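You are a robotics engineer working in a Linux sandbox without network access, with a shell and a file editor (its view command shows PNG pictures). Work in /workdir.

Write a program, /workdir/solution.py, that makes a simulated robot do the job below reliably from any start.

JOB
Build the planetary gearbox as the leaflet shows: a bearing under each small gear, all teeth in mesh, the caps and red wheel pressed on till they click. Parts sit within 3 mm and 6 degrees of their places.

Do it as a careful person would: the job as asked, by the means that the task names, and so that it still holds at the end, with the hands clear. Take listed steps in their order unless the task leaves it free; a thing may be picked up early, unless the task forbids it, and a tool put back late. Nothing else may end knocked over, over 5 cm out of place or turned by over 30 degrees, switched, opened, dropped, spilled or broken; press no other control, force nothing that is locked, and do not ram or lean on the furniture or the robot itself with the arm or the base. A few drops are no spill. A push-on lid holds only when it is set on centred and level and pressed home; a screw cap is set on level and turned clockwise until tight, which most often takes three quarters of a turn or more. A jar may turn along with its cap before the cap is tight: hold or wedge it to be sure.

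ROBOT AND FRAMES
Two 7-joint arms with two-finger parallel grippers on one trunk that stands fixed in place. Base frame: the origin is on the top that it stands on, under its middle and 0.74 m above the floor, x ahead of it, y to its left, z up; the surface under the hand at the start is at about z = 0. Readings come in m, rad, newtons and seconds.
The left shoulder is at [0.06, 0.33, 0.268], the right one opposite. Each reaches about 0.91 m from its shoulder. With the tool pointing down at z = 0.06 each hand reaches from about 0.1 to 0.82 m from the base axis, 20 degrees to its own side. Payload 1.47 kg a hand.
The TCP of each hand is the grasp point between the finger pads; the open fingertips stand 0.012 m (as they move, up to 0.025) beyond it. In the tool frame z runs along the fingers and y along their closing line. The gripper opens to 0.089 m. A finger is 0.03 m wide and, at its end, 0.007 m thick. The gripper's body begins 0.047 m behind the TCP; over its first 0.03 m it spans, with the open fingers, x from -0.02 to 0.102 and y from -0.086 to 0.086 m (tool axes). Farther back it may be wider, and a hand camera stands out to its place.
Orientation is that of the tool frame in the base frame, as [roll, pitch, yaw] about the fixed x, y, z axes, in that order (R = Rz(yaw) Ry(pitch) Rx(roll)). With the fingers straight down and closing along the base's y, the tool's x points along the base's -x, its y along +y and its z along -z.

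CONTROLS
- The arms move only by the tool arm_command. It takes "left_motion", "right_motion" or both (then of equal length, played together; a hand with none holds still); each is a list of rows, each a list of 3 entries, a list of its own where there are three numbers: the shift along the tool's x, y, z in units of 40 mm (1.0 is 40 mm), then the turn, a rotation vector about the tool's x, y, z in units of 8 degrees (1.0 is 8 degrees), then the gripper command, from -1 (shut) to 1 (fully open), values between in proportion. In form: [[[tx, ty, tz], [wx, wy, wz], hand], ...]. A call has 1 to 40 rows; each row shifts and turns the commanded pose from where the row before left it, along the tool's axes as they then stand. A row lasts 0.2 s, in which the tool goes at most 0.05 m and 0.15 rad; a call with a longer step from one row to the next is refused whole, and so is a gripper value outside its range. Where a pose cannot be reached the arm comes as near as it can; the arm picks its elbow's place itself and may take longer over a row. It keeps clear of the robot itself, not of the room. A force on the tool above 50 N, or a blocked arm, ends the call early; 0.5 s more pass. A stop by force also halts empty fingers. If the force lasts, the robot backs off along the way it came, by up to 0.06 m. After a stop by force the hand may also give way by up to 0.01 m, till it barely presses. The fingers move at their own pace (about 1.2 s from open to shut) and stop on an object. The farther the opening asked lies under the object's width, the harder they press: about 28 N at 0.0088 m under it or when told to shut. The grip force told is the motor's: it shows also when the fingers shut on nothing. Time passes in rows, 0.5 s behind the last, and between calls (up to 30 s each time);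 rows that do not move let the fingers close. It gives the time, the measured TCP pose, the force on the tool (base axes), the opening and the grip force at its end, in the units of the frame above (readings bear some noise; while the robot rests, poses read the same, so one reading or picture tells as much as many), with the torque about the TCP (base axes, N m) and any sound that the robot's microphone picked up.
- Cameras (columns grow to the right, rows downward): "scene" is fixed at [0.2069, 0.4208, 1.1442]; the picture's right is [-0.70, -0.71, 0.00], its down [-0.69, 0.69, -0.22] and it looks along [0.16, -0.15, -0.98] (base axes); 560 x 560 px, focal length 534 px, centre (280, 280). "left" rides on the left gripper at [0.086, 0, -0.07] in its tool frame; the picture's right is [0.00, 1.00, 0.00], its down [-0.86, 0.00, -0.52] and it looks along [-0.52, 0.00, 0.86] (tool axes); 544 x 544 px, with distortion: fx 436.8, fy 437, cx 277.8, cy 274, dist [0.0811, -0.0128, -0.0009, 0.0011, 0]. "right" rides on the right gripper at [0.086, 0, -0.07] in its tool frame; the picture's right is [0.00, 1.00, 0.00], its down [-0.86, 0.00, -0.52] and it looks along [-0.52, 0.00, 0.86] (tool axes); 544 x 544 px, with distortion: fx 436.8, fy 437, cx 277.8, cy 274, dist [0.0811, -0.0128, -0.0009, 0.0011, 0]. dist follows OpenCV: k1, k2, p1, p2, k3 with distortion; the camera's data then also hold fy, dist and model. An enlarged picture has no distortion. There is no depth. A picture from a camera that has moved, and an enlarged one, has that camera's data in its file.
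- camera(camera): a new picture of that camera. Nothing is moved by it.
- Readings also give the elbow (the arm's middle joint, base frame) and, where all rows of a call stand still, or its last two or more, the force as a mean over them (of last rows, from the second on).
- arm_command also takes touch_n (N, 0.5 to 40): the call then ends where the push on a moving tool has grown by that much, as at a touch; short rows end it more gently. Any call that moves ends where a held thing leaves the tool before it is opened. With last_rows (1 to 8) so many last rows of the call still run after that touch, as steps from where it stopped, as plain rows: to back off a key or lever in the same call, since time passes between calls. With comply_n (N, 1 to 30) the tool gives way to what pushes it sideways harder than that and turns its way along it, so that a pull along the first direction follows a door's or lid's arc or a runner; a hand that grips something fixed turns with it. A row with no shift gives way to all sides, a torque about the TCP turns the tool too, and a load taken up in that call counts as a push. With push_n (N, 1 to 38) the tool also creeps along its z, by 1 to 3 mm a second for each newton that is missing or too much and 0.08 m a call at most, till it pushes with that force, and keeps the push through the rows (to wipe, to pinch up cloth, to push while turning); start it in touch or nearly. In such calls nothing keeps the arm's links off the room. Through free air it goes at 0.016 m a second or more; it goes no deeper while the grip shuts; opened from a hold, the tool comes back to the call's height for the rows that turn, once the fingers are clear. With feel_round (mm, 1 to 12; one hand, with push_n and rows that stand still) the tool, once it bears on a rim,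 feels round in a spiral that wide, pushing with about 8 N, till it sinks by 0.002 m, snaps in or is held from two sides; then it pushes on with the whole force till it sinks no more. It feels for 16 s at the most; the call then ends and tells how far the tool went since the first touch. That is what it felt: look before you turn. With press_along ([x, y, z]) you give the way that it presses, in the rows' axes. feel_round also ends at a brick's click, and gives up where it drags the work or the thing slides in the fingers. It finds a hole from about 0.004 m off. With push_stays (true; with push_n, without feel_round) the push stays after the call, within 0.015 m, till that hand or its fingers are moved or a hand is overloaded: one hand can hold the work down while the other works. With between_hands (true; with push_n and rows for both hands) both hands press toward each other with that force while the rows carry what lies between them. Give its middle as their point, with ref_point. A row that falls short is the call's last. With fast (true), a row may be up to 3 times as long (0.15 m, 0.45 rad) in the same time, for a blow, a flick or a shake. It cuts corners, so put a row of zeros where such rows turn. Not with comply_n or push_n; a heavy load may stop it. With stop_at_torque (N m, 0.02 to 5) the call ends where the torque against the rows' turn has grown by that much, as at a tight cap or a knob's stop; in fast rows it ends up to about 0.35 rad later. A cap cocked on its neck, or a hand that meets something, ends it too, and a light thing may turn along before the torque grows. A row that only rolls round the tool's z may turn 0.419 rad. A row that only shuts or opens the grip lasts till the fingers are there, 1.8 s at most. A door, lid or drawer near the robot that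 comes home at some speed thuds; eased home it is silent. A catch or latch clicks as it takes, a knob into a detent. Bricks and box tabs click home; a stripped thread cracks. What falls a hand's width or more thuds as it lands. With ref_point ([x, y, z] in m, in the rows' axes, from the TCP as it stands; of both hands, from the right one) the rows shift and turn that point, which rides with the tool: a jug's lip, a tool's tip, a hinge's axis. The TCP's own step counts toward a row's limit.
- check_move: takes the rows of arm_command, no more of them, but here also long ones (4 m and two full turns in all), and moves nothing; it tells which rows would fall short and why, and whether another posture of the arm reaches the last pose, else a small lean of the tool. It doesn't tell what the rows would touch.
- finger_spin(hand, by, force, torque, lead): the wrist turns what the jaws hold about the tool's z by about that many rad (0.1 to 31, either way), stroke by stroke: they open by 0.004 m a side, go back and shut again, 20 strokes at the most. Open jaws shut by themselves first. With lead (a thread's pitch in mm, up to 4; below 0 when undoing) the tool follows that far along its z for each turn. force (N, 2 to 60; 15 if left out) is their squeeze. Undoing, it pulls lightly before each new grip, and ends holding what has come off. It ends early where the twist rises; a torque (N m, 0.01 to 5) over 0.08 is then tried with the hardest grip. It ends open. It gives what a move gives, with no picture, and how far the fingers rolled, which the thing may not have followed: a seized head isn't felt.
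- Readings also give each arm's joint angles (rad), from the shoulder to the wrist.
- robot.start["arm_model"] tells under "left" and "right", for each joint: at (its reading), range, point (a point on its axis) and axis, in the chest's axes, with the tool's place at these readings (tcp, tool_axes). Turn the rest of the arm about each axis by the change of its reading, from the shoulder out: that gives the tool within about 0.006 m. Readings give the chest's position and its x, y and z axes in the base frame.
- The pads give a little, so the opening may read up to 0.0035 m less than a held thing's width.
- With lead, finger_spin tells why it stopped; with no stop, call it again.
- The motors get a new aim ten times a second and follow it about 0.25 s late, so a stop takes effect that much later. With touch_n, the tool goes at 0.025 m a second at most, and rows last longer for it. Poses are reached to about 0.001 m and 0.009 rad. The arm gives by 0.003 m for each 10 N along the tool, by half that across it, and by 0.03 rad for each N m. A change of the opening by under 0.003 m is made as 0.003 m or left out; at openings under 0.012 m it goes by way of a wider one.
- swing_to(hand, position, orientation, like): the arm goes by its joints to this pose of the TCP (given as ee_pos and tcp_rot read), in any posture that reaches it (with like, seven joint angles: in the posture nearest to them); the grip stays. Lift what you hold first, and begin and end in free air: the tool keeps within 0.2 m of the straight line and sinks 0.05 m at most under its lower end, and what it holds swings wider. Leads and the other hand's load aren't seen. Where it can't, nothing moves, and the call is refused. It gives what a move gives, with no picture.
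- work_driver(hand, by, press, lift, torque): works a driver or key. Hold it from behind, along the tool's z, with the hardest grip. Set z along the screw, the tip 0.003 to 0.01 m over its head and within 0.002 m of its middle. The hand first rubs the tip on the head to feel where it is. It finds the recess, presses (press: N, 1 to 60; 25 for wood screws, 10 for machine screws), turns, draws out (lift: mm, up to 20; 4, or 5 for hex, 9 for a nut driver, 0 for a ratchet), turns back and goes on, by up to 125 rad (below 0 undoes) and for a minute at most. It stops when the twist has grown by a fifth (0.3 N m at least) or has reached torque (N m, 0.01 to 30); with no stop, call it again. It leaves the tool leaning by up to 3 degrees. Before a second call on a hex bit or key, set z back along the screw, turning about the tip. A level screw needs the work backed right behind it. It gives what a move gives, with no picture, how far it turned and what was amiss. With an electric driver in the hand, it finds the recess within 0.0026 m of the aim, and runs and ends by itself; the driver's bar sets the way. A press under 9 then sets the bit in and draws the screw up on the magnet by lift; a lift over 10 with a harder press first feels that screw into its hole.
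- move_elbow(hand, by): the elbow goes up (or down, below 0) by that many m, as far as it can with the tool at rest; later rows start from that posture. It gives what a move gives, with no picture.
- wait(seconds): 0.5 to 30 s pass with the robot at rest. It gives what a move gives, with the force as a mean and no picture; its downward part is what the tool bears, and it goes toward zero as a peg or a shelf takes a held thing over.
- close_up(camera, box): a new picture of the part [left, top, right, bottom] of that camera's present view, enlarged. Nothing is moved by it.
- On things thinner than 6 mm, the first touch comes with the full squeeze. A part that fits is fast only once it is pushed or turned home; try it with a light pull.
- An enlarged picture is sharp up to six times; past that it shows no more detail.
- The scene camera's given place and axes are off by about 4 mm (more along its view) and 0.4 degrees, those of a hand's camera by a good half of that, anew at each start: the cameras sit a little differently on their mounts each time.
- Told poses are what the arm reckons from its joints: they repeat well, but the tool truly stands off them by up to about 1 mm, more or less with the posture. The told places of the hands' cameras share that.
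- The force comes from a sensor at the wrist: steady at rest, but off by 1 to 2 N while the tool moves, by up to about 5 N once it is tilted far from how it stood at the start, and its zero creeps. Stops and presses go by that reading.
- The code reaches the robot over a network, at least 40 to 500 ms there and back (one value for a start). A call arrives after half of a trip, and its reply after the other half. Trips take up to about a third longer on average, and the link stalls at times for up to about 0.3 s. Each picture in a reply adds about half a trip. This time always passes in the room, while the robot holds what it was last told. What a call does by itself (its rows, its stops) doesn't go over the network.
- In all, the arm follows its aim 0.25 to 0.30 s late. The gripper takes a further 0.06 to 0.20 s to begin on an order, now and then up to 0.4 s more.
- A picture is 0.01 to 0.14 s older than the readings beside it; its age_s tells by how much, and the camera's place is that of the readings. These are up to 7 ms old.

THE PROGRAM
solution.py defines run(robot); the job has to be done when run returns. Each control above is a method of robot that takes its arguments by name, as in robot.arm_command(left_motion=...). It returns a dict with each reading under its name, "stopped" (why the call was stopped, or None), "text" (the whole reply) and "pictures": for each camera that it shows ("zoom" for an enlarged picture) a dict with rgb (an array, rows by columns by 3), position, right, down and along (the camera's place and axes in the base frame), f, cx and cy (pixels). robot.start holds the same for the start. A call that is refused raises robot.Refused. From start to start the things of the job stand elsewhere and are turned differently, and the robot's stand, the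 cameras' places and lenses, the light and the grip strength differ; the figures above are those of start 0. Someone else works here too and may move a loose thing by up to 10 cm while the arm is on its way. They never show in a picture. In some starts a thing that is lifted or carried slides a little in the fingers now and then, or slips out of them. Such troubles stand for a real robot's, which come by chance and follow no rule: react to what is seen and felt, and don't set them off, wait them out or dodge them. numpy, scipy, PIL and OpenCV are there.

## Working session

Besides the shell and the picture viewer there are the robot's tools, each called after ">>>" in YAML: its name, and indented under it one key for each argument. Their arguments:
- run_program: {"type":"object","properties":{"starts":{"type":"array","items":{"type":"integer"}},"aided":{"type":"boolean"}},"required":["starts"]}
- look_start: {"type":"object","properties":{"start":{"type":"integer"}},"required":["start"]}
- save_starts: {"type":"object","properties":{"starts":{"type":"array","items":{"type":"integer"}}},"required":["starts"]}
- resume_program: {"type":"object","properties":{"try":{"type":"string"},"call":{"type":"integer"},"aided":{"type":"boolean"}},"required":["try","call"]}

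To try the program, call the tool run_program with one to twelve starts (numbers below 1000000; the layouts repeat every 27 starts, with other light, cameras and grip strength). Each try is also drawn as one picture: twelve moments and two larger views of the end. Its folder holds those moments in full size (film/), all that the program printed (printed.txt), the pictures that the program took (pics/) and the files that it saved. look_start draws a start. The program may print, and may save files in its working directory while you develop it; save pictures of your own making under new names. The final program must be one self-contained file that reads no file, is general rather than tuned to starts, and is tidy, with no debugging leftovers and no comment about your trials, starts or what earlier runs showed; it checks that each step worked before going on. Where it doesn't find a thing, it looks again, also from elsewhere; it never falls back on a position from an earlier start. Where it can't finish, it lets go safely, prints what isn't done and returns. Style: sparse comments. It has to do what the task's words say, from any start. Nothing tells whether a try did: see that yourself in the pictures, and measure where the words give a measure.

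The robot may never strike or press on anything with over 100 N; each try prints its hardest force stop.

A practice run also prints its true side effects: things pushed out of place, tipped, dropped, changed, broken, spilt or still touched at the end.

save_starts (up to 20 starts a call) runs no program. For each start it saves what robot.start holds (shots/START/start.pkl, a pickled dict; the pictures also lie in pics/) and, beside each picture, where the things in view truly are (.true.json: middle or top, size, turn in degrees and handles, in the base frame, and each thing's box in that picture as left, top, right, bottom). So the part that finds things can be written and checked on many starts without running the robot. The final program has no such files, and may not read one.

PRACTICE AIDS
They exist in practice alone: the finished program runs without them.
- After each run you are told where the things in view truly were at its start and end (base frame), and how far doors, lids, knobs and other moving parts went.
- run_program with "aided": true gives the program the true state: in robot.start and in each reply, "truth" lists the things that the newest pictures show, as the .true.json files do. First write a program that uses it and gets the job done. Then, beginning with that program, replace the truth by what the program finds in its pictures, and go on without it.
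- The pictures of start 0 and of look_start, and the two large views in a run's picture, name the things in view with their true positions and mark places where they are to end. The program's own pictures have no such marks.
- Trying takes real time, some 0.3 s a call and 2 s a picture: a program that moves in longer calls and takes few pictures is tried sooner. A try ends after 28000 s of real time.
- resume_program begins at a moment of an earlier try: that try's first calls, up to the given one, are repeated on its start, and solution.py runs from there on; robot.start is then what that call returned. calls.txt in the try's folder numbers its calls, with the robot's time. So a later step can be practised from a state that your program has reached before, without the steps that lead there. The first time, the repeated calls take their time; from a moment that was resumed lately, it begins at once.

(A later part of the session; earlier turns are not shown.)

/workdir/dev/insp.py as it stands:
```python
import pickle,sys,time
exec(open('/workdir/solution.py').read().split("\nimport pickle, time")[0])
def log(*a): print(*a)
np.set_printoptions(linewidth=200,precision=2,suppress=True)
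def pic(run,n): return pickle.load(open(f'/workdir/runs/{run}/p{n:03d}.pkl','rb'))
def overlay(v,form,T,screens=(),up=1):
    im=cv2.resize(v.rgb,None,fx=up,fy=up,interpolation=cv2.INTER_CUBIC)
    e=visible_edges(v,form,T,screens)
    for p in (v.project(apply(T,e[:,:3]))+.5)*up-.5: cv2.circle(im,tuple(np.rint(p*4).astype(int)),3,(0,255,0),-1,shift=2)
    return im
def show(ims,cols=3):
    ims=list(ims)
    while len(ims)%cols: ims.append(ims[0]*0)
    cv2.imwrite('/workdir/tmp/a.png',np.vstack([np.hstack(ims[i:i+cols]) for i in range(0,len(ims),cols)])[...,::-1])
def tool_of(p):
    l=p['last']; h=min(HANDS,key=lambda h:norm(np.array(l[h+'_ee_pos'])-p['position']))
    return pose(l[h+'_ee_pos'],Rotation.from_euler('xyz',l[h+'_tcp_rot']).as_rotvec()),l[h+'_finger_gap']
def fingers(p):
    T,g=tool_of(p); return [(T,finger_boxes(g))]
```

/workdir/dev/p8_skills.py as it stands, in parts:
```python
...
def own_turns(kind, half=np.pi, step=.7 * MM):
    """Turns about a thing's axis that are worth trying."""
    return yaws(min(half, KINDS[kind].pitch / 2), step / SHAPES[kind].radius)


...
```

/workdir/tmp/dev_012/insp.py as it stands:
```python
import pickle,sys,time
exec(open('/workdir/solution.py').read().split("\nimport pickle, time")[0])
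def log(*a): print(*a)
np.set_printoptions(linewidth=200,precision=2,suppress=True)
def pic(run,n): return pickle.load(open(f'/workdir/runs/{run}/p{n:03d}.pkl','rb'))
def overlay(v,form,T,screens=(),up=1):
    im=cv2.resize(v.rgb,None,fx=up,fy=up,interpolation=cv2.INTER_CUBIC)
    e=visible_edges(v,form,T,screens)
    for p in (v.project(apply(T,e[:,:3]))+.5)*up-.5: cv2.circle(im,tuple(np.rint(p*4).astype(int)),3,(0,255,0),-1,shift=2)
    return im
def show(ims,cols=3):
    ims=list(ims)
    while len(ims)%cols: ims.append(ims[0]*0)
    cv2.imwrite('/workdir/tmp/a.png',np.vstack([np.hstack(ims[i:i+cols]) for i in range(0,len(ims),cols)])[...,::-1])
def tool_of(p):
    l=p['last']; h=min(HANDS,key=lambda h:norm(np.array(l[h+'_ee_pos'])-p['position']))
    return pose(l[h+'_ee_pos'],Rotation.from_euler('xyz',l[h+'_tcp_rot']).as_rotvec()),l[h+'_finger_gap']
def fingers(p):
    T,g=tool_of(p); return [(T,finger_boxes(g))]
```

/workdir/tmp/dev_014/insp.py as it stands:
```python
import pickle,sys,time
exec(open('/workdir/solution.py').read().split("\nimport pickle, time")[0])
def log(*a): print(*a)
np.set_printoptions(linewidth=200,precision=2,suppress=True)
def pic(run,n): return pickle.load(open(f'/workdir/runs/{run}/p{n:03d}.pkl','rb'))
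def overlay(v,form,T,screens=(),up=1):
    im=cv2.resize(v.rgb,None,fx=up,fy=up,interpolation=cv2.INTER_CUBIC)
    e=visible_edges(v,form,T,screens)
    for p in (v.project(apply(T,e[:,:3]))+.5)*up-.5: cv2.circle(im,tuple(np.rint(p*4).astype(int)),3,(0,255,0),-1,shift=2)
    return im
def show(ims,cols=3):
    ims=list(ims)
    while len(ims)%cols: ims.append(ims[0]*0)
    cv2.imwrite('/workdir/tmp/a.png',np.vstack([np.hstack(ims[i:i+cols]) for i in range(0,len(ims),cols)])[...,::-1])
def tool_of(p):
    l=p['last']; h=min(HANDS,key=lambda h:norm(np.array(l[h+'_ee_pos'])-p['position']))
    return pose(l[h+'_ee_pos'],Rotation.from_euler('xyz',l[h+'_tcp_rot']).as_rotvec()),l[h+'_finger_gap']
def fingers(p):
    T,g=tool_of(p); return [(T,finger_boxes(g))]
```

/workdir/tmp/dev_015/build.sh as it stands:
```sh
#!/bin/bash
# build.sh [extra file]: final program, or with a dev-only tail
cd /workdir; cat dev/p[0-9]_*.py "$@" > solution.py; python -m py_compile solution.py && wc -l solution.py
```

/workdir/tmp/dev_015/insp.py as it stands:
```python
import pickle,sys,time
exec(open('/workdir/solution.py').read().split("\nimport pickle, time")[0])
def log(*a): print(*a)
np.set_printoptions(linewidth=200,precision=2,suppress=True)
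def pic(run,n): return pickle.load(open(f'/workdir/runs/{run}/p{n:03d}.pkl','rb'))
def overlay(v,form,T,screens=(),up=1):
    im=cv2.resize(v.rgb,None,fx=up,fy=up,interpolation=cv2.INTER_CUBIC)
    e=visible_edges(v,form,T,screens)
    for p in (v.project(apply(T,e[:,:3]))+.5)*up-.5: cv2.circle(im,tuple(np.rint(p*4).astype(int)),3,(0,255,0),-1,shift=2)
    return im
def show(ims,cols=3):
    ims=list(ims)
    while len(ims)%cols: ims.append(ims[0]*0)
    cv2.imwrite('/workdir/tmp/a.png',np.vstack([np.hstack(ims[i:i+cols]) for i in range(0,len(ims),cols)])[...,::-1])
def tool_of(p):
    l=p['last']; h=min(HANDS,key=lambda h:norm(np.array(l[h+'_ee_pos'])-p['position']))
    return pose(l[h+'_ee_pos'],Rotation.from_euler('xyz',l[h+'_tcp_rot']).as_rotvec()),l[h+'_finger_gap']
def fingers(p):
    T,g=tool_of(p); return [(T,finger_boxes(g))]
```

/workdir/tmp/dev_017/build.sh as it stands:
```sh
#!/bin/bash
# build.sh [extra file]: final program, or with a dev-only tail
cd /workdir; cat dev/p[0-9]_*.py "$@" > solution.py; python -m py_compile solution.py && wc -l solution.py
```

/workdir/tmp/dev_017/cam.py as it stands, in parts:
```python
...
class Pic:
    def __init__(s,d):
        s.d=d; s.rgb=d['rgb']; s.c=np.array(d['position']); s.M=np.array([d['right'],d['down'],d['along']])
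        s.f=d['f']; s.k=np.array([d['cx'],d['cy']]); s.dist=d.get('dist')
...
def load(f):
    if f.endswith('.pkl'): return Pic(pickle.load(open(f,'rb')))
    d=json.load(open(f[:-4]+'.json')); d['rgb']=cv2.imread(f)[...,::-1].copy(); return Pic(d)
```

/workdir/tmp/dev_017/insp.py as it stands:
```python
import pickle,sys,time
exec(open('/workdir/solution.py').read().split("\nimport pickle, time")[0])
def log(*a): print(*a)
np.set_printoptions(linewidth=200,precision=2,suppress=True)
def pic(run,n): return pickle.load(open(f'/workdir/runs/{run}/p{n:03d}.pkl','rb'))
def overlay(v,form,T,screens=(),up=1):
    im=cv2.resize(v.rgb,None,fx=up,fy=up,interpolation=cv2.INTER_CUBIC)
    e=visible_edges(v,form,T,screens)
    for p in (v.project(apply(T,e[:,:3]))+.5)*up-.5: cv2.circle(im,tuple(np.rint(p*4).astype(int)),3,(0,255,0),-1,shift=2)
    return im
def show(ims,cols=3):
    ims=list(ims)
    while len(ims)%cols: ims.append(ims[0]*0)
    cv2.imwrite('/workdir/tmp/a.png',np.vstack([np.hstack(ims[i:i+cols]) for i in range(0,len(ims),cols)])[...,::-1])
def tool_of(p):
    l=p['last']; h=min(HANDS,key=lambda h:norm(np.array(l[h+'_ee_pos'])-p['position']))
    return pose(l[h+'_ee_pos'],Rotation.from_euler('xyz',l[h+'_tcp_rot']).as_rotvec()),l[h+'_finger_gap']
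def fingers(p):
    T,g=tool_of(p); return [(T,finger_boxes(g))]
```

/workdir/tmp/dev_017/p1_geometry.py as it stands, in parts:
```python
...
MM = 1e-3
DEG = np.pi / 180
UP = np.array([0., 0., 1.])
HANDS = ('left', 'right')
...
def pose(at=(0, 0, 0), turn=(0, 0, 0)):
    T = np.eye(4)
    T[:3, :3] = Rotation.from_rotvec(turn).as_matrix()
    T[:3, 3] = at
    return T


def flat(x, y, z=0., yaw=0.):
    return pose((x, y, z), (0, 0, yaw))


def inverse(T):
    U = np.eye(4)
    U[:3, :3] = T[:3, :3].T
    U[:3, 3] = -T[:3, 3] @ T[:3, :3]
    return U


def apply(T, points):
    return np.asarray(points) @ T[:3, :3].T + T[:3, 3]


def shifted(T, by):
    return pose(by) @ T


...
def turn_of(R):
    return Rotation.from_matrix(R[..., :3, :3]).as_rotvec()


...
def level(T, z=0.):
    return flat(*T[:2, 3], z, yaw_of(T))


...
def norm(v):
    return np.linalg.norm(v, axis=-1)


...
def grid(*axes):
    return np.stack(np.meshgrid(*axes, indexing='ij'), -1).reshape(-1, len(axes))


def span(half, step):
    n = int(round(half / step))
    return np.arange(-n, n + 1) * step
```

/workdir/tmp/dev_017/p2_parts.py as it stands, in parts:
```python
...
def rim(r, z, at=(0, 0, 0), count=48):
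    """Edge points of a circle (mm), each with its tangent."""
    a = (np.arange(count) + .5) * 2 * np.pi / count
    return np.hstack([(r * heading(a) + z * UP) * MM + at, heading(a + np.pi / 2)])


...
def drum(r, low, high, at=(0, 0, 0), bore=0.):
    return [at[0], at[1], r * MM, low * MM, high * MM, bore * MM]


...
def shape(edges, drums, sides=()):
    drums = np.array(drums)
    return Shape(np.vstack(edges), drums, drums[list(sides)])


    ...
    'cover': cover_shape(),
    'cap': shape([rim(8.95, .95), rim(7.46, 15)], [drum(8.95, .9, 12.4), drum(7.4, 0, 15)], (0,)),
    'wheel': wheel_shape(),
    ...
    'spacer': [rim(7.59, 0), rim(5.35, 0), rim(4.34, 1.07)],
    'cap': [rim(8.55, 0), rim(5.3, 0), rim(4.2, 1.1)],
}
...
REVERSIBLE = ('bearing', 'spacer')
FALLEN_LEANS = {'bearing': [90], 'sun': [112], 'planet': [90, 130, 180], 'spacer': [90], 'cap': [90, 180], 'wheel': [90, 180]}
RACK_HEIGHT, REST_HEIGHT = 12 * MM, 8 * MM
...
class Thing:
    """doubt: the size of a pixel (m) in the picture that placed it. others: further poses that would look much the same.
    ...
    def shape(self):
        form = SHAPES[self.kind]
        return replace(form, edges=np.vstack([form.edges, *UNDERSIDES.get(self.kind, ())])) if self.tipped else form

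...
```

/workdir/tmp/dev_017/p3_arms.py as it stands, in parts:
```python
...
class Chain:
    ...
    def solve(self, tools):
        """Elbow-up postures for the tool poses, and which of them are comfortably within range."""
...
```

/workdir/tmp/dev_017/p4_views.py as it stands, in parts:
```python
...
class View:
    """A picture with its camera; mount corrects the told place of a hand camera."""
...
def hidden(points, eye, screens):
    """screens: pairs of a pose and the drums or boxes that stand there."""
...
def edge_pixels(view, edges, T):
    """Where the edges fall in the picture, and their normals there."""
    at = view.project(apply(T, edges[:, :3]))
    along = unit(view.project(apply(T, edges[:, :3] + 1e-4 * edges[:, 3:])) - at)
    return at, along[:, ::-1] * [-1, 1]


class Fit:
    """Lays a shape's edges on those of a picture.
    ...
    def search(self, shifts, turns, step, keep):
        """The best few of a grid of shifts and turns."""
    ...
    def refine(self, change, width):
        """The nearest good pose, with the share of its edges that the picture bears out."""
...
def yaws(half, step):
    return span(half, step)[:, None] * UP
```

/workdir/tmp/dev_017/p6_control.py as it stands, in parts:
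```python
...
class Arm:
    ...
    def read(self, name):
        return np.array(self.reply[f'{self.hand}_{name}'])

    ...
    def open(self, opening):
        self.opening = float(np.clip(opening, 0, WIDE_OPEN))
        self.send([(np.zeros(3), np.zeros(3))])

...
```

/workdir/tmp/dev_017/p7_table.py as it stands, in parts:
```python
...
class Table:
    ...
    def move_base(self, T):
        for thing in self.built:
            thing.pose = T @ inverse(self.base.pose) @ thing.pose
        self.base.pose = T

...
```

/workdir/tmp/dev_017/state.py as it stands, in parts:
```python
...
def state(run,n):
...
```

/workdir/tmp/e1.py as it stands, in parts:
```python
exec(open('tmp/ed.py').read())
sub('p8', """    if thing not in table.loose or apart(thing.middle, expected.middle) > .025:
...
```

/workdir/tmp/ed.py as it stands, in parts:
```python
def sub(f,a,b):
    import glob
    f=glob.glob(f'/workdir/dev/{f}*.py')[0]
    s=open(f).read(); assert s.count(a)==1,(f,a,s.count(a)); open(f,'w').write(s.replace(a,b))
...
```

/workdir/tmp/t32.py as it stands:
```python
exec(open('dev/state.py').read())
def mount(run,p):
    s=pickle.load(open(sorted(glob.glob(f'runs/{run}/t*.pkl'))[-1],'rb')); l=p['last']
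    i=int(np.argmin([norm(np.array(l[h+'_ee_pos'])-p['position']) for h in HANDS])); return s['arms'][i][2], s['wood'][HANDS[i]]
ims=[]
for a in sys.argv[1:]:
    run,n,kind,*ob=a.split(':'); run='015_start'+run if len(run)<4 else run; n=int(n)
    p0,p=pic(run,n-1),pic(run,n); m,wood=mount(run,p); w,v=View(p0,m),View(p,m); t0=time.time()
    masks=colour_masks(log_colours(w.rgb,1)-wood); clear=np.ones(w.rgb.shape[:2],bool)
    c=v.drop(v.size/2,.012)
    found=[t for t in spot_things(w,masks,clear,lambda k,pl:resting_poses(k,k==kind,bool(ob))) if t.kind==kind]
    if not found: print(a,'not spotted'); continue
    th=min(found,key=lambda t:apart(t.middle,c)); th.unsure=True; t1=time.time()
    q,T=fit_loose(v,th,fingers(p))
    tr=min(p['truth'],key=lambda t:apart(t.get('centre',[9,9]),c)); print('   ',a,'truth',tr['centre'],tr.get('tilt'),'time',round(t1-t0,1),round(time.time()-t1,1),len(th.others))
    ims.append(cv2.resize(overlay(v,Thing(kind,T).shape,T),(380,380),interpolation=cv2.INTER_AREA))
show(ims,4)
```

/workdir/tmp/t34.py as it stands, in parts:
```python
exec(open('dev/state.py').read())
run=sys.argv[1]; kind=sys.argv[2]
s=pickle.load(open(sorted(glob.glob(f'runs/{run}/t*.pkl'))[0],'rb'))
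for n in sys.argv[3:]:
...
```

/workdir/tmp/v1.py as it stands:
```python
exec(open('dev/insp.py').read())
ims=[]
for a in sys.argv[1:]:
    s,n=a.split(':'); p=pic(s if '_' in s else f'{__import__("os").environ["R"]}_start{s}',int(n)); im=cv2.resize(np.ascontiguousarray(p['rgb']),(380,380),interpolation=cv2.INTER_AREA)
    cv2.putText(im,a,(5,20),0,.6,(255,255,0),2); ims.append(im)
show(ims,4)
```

```bash
cd /workdir; export OMP_NUM_THREADS=1 OPENBLAS_NUM_THREADS=1; cat > tmp/e2.py <<'EOF'
exec(open('tmp/ed.py').read())
sub('p2', "'cap': [90, 180]", "'cap': [90, 120, 180]")
sub('p2', "[drum(8.95, .9, 12.4), drum(7.4, 0, 15)], (0,))", "[drum(8.95, .9, 12.4), drum(7.4, 0, 15), drum(4, 0, 16)], (0,))")
EOF
python tmp/e2.py; dev/build.sh dev/e_log.py
sed -i "s/    tr=min(p\['truth'\].*/    print('   ',a,'time',round(t1-t0,1),round(time.time()-t1,1),len(th.others))/" tmp/t32.py
S=018_start121; python tmp/t32.py $S:129:cap $S:131:cap $S:133:cap $S:136:cap $S:138:cap $S:145:cap $S:124:cap $S:116:cap $S:118:cap 018_start112:129:cap 018_start112:131:cap 018_start112:136:cap | cut -c1-200
```

```text
2159 solution.py
measured cap [331.02 154.33   7.72] axis 49.495501335309065 lean 120.25619248988079 n 29 q 0.7208240023158932
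    018_start121:129:cap time 0.4 8.8 26
measured cap [330.3  154.36   8.88] axis 49.74933958521024 lean 120.06012807166663 n 29 q 0.728512069419533
    018_start121:131:cap time 0.4 9.0 26
measured cap [328.48 154.16   6.26] axis 50.18589847967717 lean 120.58250424015844 n 29 q 0.676517879115822
    018_start121:133:cap time 0.3 9.0 26
measured cap [330.96 154.24   7.78] axis 49.4829688708304 lean 120.26623709735324 n 29 q 0.7324893879843833
    018_start121:136:cap time 0.3 9.0 26
measured cap [330.23 155.07  10.93] axis 53.17480109968591 lean 110.87977683077985 n 29 q 0.6940985520847369
    018_start121:138:cap time 0.2 9.1 26
measured cap [329.1  155.1    6.06] axis 50.28680515968715 lean 120.62815981719281 n 29 q 0.6738081583867304
    018_start121:145:cap time 0.3 8.8 26
measured cap [364.88  86.8    7.9 ] axis 141.05474332491883 lean 179.02118328936962 n 29 q 0.8301860888858255
    018_start121:124:cap time 0.3 8.6 26
measured cap [ 368.02 -364.2     8.34] axis -103.07171371620288 lean 120.9683174022653 n 29 q 0.7039614759856695
    018_start121:116:cap time 0.2 9.0 26
measured cap [ 367.73 -364.14    9.14] axis -102.61499238818016 lean 120.05660749497777 n 29 q 0.7523213783136908
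    018_start121:118:cap time 0.2 9.2 26
measured cap [360.03  23.08   8.83] axis 30.716120065992037 lean 120.07921993247722 n 29 q 0.7265820620593298
    018_start112:129:cap time 0.5 9.4 26
measured cap [358.94  22.33   9.76] axis 30.340625469262193 lean 119.93911956740745 n 29 q 0.6093240298026362
    018_start112:131:cap time 0.4 9.3 26
measured cap [359.72  23.02   8.85] axis 30.386955844507636 lean 120.1794411099224 n 29 q 0.71848456090977
    018_start112:136:cap time 0.3 9.2 26
```

View /workdir/tmp/a.png

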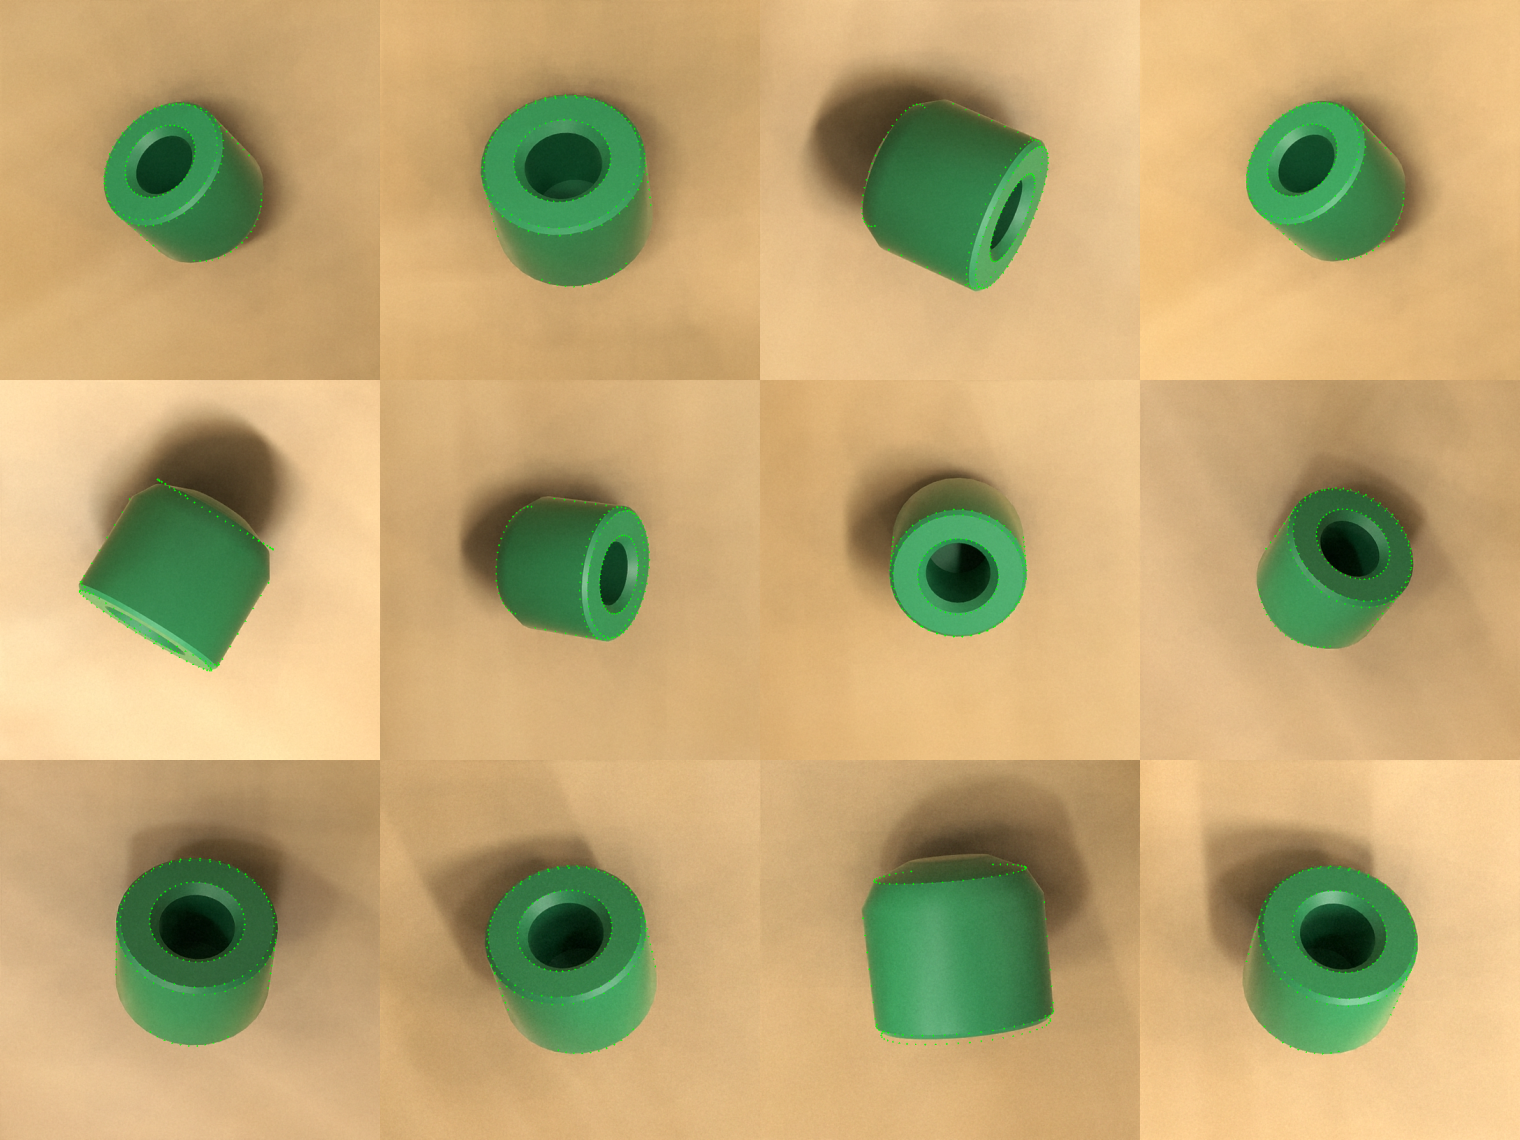

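```bash
cd /workdir; export OMP_NUM_THREADS=1 OPENBLAS_NUM_THREADS=1; cat > tmp/t40.py <<'EOF'
exec(open('dev/state.py').read())
def mount(run,p):
    s=pickle.load(open(sorted(glob.glob(f'runs/{run}/t*.pkl'))[-1],'rb')); l=p['last']
    i=int(np.argmin([norm(np.array(l[h+'_ee_pos'])-p['position']) for h in HANDS])); return s['arms'][i][2]
cases=[('018_start121',n,(329.5,154,9.95),50,120) for n in (129,131,133,136,138,145)]+[('018_start121',116,(368,-364,9.95),-103,120),('018_start121',118,(368,-364,9.95),-103,120),
 ('018_start112',129,(359.5,22.6,9.95),30.5,120),('018_start112',131,(359.5,22.6,9.95),30.5,120),('018_start112',136,(359.5,22.6,9.95),30.5,120),('018_start121',124,(364.9,86.8,8),0,180),('018_start121',126,(364.9,86.8,8),0,180)]
views=[]
for run,n,m,ax,lean in cases:
    p=pic(run,n); v=View(p,mount(run,p))
    T=flat(0,0,0,ax*DEG)@pose(turn=(0,lean*DEG,0)); T=shifted(T,np.array(m)*MM-apply(T,8*MM*UP)); views.append([v,T])
rims=[[8.95,.7],[7.46,15],[8.3,0],[5.3,0],[4.1,1.1],[8.95,12.4]]
def form(rims,R=8.95,z0=.7): return shape([rim(*r) for r in rims],[drum(R,z0,12.4,bore=4.1),drum(7.4,0,15,bore=5.3),drum(4,14,16)],(0,))
for it in range(4):
    f=form(rims[:5]); qs=[]
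    for c in views:
        T,q=Fit(c[0],f,c[1],(.002,.002,.0002,.005,.005,.02)).solve((.0015,.0015,0),step=.3*MM); c[1]=T; qs.append(q)
    print(np.round(qs,2))
    for k,(r0,z0) in enumerate(rims):
        best=[]
        for dr in span(.6,.05):
            for dz in (span(.6,.05) if z0 else [0]):
                tot=[]
                for v,T in views:
                    if not hasattr(v,'L'): v.L=cv2.GaussianBlur((v.rgb.astype(np.float32)/255)**1.1,(0,0),.8)
                    key=(id(v),k,it)
                    C=globals().setdefault('C',{})
                    if key not in C:
                        e=rim(r0,z0); C[key]=~hidden(apply(T,e[:,:3]),v.eye,[(T,f.drums)])
                    e=rim(r0+dr,z0+dz)[C[key]]
                    if len(e):
                        at,nn=edge_pixels(v,e,T); g=[cv2.remap(v.L,*(at+s*nn).astype(np.float32).T[:,None],cv2.INTER_LINEAR)[0] for s in (-.7,.7)]
                        tot+=list(np.sqrt(norm(g[0]-g[1])))
                best.append((np.mean(tot),r0+dr,z0+dz))
        b=max(best); rims[k]=[round(b[1],2),round(b[2],2)]; print('  ',k,np.round(b,3),np.round(np.median([x[0] for x in best]),3))
ims=[]
for v,T in views[:12]:
    im=overlay(v,form(rims),T,up=2); h=im.shape[0]; ims.append(cv2.resize(im[h//5:-h//5,h//5:-h//5],(480,480),interpolation=cv2.INTER_AREA))
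show([ims[i] for i in (1,2,4,9,11,7)],3)
EOF
python tmp/t40.py
```

```text
[0.69 0.66 0.61 0.7  0.73 0.64 0.67 0.65 0.62 0.57 0.64 0.7  0.64]
   0 [0.35 8.95 0.65] 0.168
   1 [ 0.29  7.66 14.45] 0.164
   2 [0.28 8.45 0.  ] 0.182
   3 [0.29 5.25 0.  ] 0.147
   4 [0.4 4.2 1.1] 0.149
   5 [ 0.29  9.   12.1 ] 0.134
[0.88 0.86 0.77 0.89 0.85 0.83 0.86 0.88 0.85 0.7  0.85 0.93 0.9 ]
   0 [0.36 8.95 0.6 ] 0.167
   1 [ 0.33  7.61 14.45] 0.16
   2 [0.3  8.45 0.  ] 0.192
   3 [0.31 5.25 0.  ] 0.143
   4 [0.41 4.2  1.05] 0.153
   5 [ 0.28  9.   12.05] 0.13
[0.89 0.87 0.82 0.9  0.88 0.85 0.87 0.88 0.86 0.75 0.87 0.93 0.92]
   0 [0.36 8.95 0.55] 0.168
   1 [ 0.34  7.61 14.45] 0.156
   2 [0.31 8.45 0.  ] 0.191
   3 [0.32 5.25 0.  ] 0.143
   4 [0.41 4.2  1.05] 0.152
   5 [ 0.28  8.95 12.1 ] 0.13
[0.9  0.88 0.83 0.9  0.9  0.86 0.87 0.88 0.86 0.79 0.87 0.93 0.92]
   0 [0.36 8.95 0.55] 0.169
   1 [ 0.34  7.56 14.45] 0.156
   2 [0.31 8.45 0.  ] 0.192
   3 [0.32 5.25 0.  ] 0.145
   4 [0.41 4.2  1.05] 0.153
   5 [ 0.28  8.95 12.05] 0.13
```

View /workdir/tmp/a.png

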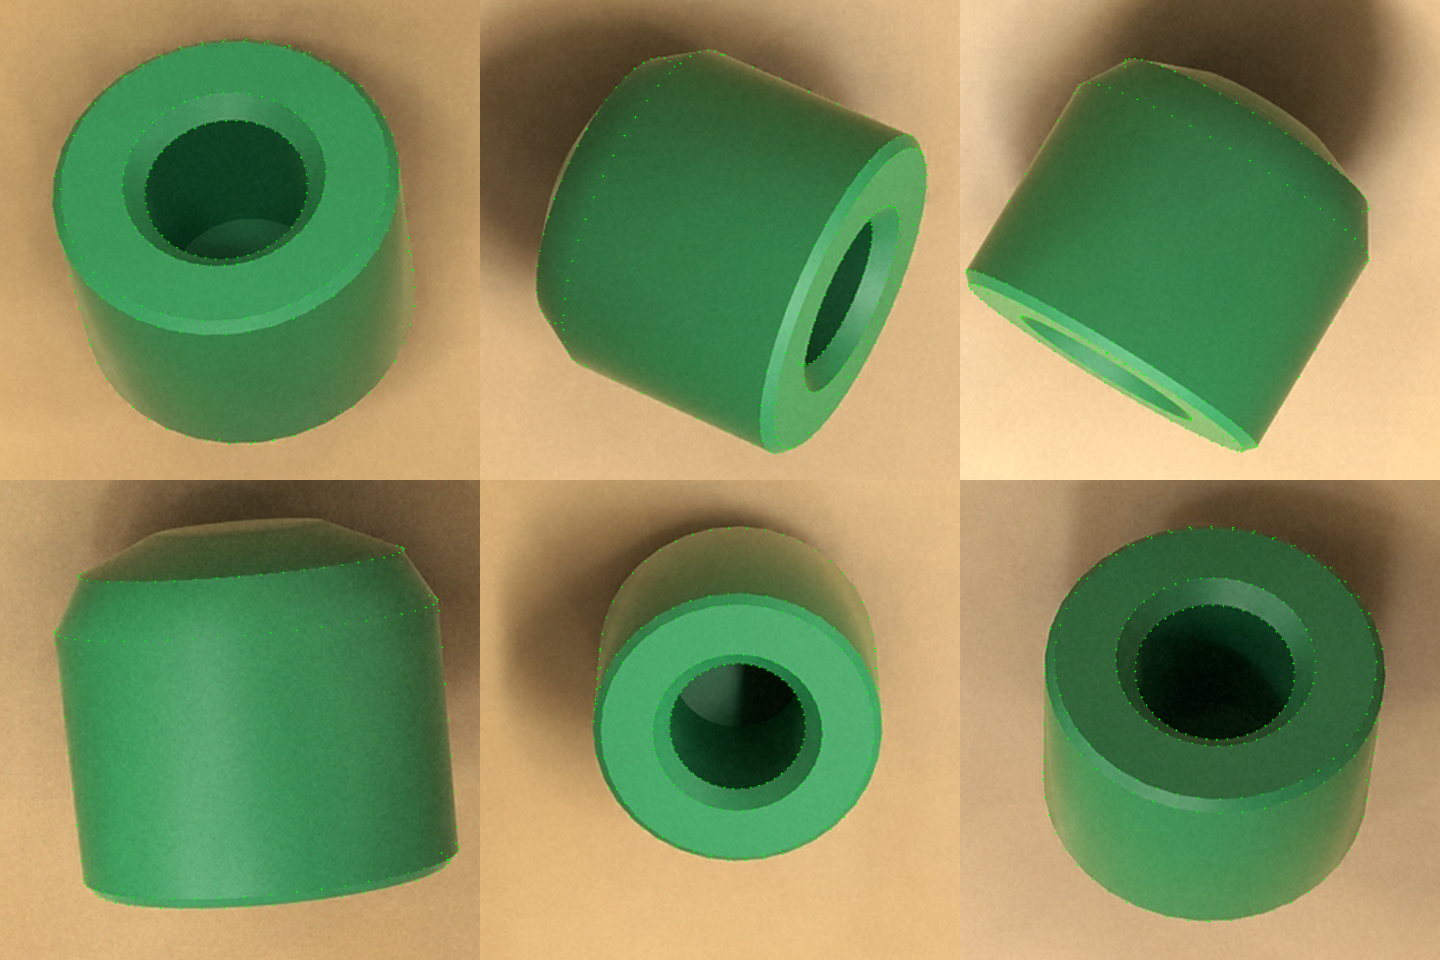

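```bash
cd /workdir; export OMP_NUM_THREADS=1 OPENBLAS_NUM_THREADS=1; cat > tmp/e3.py <<'EOF'
exec(open('tmp/ed.py').read())
sub('p2', "shape([rim(8.95, .95), rim(7.46, 15)], [drum(8.95, .9, 12.4), drum(7.4, 0, 15), drum(4, 0, 16)], (0,))",
 "shape([rim(8.95, .52), rim(7.5, 14.5)],\n                 [drum(8.95, .5, 12, bore=4.2), drum(8.45, 0, 1, bore=5.25), drum(7.45, 10, 14.5), drum(4, 10, 16)], (0,))")
sub('p2', "[rim(8.55, 0), rim(5.3, 0), rim(4.2, 1.1)]", "[rim(8.45, 0), rim(5.25, 0), rim(4.2, 1.05)]")
EOF
python tmp/e3.py; dev/build.sh dev/e_log.py; grep -n "def silhouette" -A16 dev/p5_finding.py
S=018_start121; python tmp/t32.py $S:129:cap $S:133:cap $S:138:cap $S:145:cap $S:124:cap $S:108:cap 018_start112:131:cap | cut -c1-200 | grep measured; sed -n 86,104p runs/018_start126/log.txt | cut -c1-160;  sed -n 147,166p runs/018_start126/log.txt | cut -c1-160
```

```text
2160 solution.py
105:def silhouette(view, kind, T):
106-    mask = np.zeros(view.rgb.shape[:2], np.uint8)
107-    circle = heading(np.arange(12) * 30 * DEG)
108-    for x, y, r, low, high, _ in SILHOUETTES.get(kind, SHAPES[kind].drums):
109-        corners = view.project(apply(T, np.vstack([(x, y, z) + r * circle for z in (low, high)])))
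110-        cv2.fillConvexPoly(mask, cv2.convexHull(np.rint(corners * 4).astype(np.int32)), 1, shift=2)
111-    return mask
112-
113-
114-def centroid(mask):
115-    m = cv2.moments(mask, True)
116-    return np.array([m['m10'], m['m01']]) / max(m['m00'], 1)
117-
118-
119-def match_blob(view, blob, kind, T):
120-    """Slides a thing over the table till its silhouette covers the blob; gives the overlap and the pose."""
121-    middle = Thing(kind, T).middle
measured cap [329.93 154.17  10.27] axis 50.13422768387673 lean 120.40816029298838 n 6 q 0.8938534060068831
measured cap [330.2  153.92   9.86] axis 50.127615711670046 lean 120.46738626199138 n 4 q 0.8700719294104187
measured cap [330.14 154.42   9.87] axis 50.15566763553098 lean 120.32760622356741 n 3 q 0.939251591236805
measured cap [330.5  153.91  10.18] axis 50.157536632371084 lean 120.56002552995572 n 3 q 0.890225708861147
measured cap [365.3   86.41   8.68] axis 154.15822213687622 lean 179.87446369438078 n 29 q 0.9310224685364735
measured cap [ 484.79 -437.7     8.25] axis 175.78871648658358 lean 0.300790952388284 n 1 q 0.9558318058497355
measured cap [359.49  22.67   9.9 ] axis 30.16940304823549 lean 120.39210181755598 n 29 q 0.8243975378643692
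[200 429s p62] ---- ring 0
[200 429s p62] plan left [262.04,341.17,8.00] False pitch 0.00 lean 0.00
[204 437s p64] measured ring [263.55,341.60,8.11] axis -52.46 lean 0.03 n 1 q 1.00
[207 445s p64] closed 15.80 [-0.46,0.15,0.28] [0.40,0.30,1.20]
[210 450s p65] base [-0.72,-1.36,-0.32] [0.23,-0.11,-11.74] z -0.35 q 0.79
[210 450s p65] in hand [-0.27,-0.82,-0.03] [-0.11,0.13,0.39] ray -0.20 q 0.91
[212 455s p66] in hand [-0.32,-0.83,0.00] [-0.10,0.16,0.39] ray -0.15 q 0.94
[213 461s p66] lowered 1.65 [0.09,-0.15,-1.65] [0.48,-0.93,-1.80]
[216 465s p67] seated [0.55,-0.18,3.89] [-2.44,-0.59,-0.32] q 0.60
[216 465s p67] TROUBLE the ring is not in its place
[216 465s p67] ---- ring 1
[216 465s p67] plan left [360.85,148.82,23.53] False pitch 2.52 lean 2.52
[220 471s p69] measured ring [360.87,148.49,27.87] axis 46.04 lean 7.06 n 1 q 0.97
[223 480s p69] closed 15.80 [0.39,-0.67,-0.07] [0.90,0.30,0.30]
[226 484s p70] base [0.75,1.05,0.25] [-0.16,0.03,11.62] z -0.11 q 0.90
[226 484s p70] in hand [-0.14,0.92,0.41] [0.12,0.27,-0.18] ray -0.02 q 0.85
[228 490s p71] in hand [-0.17,0.86,0.32] [0.26,0.32,-0.16] ray -0.05 q 0.91
[229 496s p71] lowered -0.20 [0.30,-0.14,0.20] [0.74,-0.55,-0.81]
[232 500s p72] seated [0.12,0.02,-0.17] [-0.03,0.04,0.32] q 0.97
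[322 702s p95] ---- cover 0
[322 702s p95] plan left [321.45,-69.00,12.00] False pitch 0.00 lean 0.00
[326 708s p97] measured cover [318.11,-69.08,13.64] axis -16.76 lean 0.13 n 1 q 0.98
[329 717s p97] closed 82.10 [0.17,-0.11,0.63] [0.90,0.60,-0.20]
[332 722s p98] base [0.40,-0.20,-0.05] [-0.34,0.03,3.97] z -0.01 q 0.82
[332 722s p98] in hand [0.21,-0.41,2.97] [-0.15,-0.17,0.94] ray 1.96 q 0.61
[334 726s p99] in hand [0.17,-0.44,2.97] [-0.14,-0.28,0.98] ray 1.99 q 0.62
[335 730s p99] lowered 18.96 [1.00,-0.36,-18.95] [0.50,-0.70,-0.10]
[336 732s p99]   again 18.76 [0.49,-0.30,-18.76] [0.63,-0.95,-0.39]
[336 732s p99] TROUBLE the cover does not go in
[337 735s p99] ---- cover 1
[339 736s p100] base [-0.21,0.06,-0.05] [0.47,0.06,-0.48] z -0.06 q 0.80
[339 736s p100] in hand [0.13,-0.40,2.72] [-0.16,-0.20,2.97] ray 1.83 q 0.63
[341 740s p101] in hand [0.09,-0.43,2.71] [-0.05,-0.21,5.29] ray 1.85 q 0.95
[342 746s p101] lowered -0.24 [0.10,0.04,0.24] [0.77,-1.03,-0.30]
[345 750s p102] seated [-0.11,-0.16,-0.16] [0.08,0.06,-0.33] q 0.95
[345 750s p102] ---- cap 0
[345 750s p102] plan left [176.71,-111.36,7.50] False pitch 0.00 lean 0.00
[349 762s p104] measured cap [175.06,-112.53,7.81] axis -109.07 lean 0.06 n 1 q 0.96
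[352 770s p104] closed 17.60 [0.24,0.05,0.09] [0.70,0.60,0.20]
```

```bash
cd /workdir; export OMP_NUM_THREADS=1 OPENBLAS_NUM_THREADS=1; R=018 python tmp/v1.py 126:65 126:67 126:68 126:70 126:97 126:98 126:99 126:101; sed -n 44,58p runs/018_start121/log.txt | cut -c1-140; sed -n 174,183p runs/018_start125/log.txt | cut -c1-140
```

```text
[98 198s p32] in hand [-0.42,-0.52,-0.01] [-0.14,-0.30,-0.00] ray 0.28 q 0.90
[100 201s p33] in hand [-0.19,-0.56,-0.23] [-0.24,-0.20,-0.00] ray -0.04 q 0.89
[101 206s p33] lowered -0.45 [0.04,-0.02,0.45] [-0.22,0.01,-0.50]
[104 210s p34] seated [0.31,-0.21,-0.14] [0.01,-0.02,-0.00] q 0.92
[104 210s p34] ---- sun 0
[104 210s p34] plan left [70.38,-75.89,25.00] False pitch 0.00 lean 0.00
[108 216s p35] TROUBLE the sun is no longer there
[108 216s p35] ---- sun 1
[108 216s p35] plan right [27.57,-119.29,25.00] False pitch 0.00 lean 0.00
[118 236s p37] measured sun [18.42,-128.99,25.04] axis -178.56 lean 0.08 n 1 q 0.93
[118 236s p37] TROUBLE there is no room to take the sun
[118 236s p37] ---- sun 2
[118 236s p37] plan left [18.42,-128.99,25.04] False pitch 0.08 lean 0.08
[128 254s p39] measured sun [18.78,-128.13,24.98] axis 154.33 lean 0.02 n 1 q 0.92
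[131 263s p39] closed 22.80 [0.03,-0.48,1.17] [-0.20,-0.10,0.70]
[385 720s p105] pressed [0.55,-1.05,1.17] None
[386 724s p105] pressed [0.15,-1.35,0.17] snap
[387 725s p105] ---- cap 0
[387 725s p105] plan left [399.72,-296.02,7.50] False pitch 0.00 lean 0.00
[391 730s p107] measured cap [400.04,-298.30,7.56] axis -104.88 lean 0.10 n 1 q 0.97
[391 730s p107] TROUBLE there is no room to take the cap
[391 730s p107] ---- cap 1
[391 730s p107] plan right [400.04,-298.30,7.56] False pitch 0.10 lean 0.10
[398 743s p109] measured cap [400.86,-298.20,7.49] axis -110.64 lean 0.11 n 1 q 0.95
[401 749s p109] closed 17.50 [-0.14,0.04,-0.09] [-0.30,-0.40,0.10]
```

View /workdir/tmp/a.png

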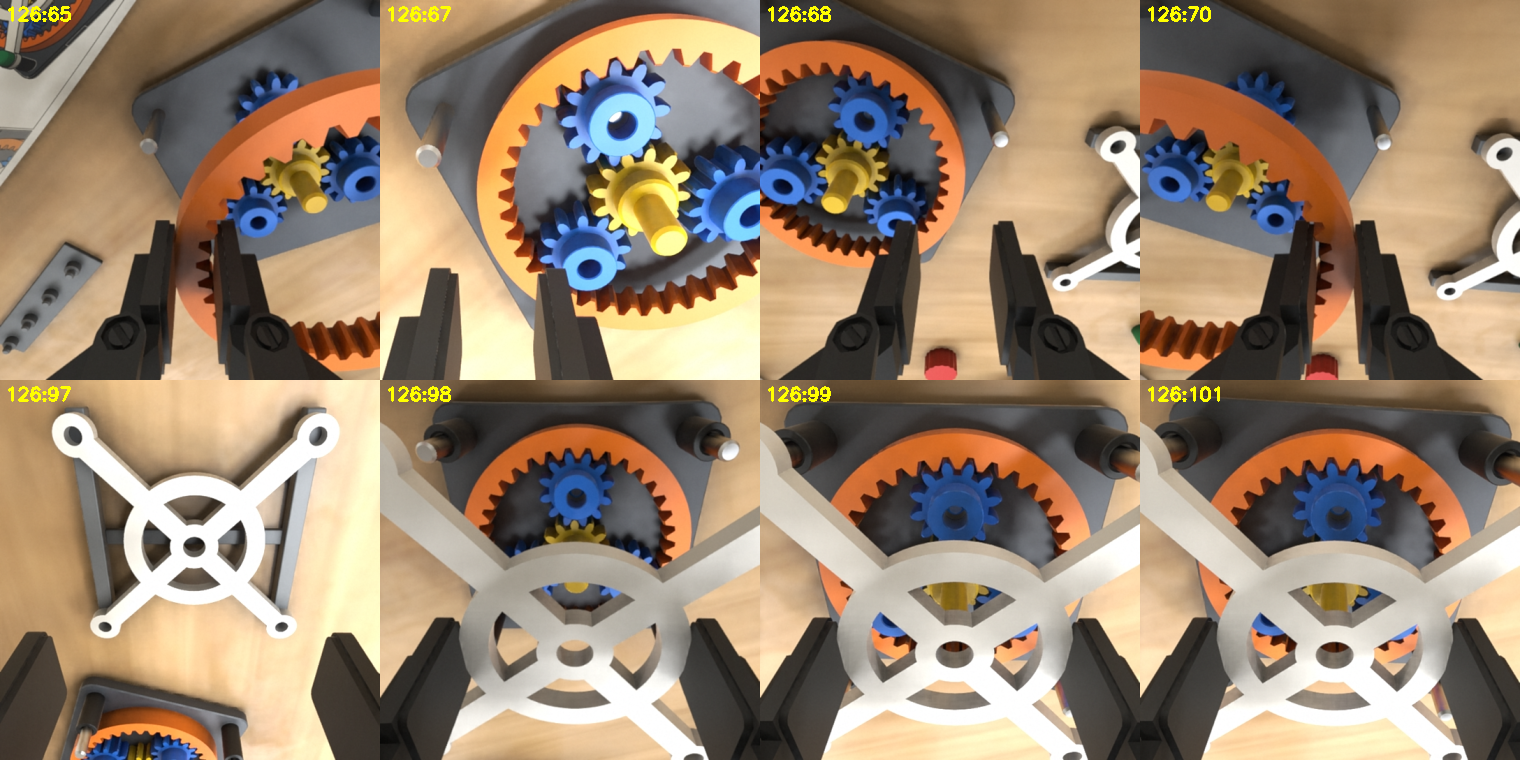

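```bash
cd /workdir; export OMP_NUM_THREADS=1 OPENBLAS_NUM_THREADS=1; grep -n "def screens" -A8 dev/p6_control.py; cat > tmp/t41.py <<'EOF'
exec(open('dev/state.py').read())
run='018_start126'; T=state(run,216); s=pickle.load(open(f'runs/{run}/t216.pkl','rb'))
p=pic(run,65); v=View(p,T.arms[0].mount)
wrong=T.base.pose.copy(); last=wrong@inverse(pose(np.array([-.72,-1.36,-.32])*MM,np.array([.23,-.11,-11.74])*MM)); T.move_base(last)
tool,g=tool_of(p)
ringT=None
# ring in hand
ring=Thing('ring',flat(*last[:2,3],0,0)); ring.pose[2,3]=tool[2,3]-.005+0
fr=Fit(v,ring.shape,ring.pose,(.01,.01,.01,.01,.01,.1),fingers(p)); RT,q=fr.solve((.006,.006,.02),own_turns('ring'),1.2*MM); print('ring',RT[:3,3]/MM,q)
scr=fingers(p)+[(RT,ring.shape.drums)]+[(t.pose,t.shape.drums) for t in T.built]
f=Fit(v,T.base.shape,level(last),(.005,.005,.0003,.001,.001,.03),scr)
for c in [np.zeros(6)]+f.search(grid(span(.005,MM),span(.005,MM),[0]),yaws(.03,.01),MM,4):
    q,ch=f.refine(c,.5*MM); print(c/MM,round(q,3),(inverse(last)@f.pose(ch))[:3,3]/MM,turn_of(inverse(last)@f.pose(ch))/MM)
q,ch=f.refine(np.zeros(6),.5*MM)
show([overlay(v,T.base.shape,wrong,scr,2)[:760,300:],overlay(v,T.base.shape,last,scr,2)[:760,300:]],2)
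EOF
python tmp/t41.py
```

```text
126:    def screens(self, view):
127-        """What of the hand and its load can hide things in the view."""
128-        tool = self.tool_in(view)
129-        held = [(tool @ self.load.pose, self.load.shape.drums)] if self.load else []
130-        return [(tool, finger_boxes(self.gap - .001))] + held
131-
132-
133-def line(start, goal, step):
134-    """Poses on the straight way to the goal, at most step apart."""
ring [362.34 146.89  95.46] 0.3190379398603554
[0. 0. 0. 0. 0. 0.] 0.807 [ 0.07 -0.59  0.14] [-0.24 -0.06 -0.67]
[ -1.   1.   0.  -0.  -0. -10.] 0.787 [-0.73 -1.37 -0.34] [  0.17  -0.1  -11.71]
[ 0. -1.  0.  0.  0. 10.] 0.759 [0.77 0.15 0.57] [-0.57  0.3   9.65]
[ -1.   2.   0.  -0.  -0. -30.] 0.785 [-0.73 -1.37 -0.34] [  0.17  -0.09 -11.58]
[ 0. -2.  0.  0.  0. 30.] 0.772 [ 0.41 -0.22  0.34] [-0.48  0.18  4.78]
```

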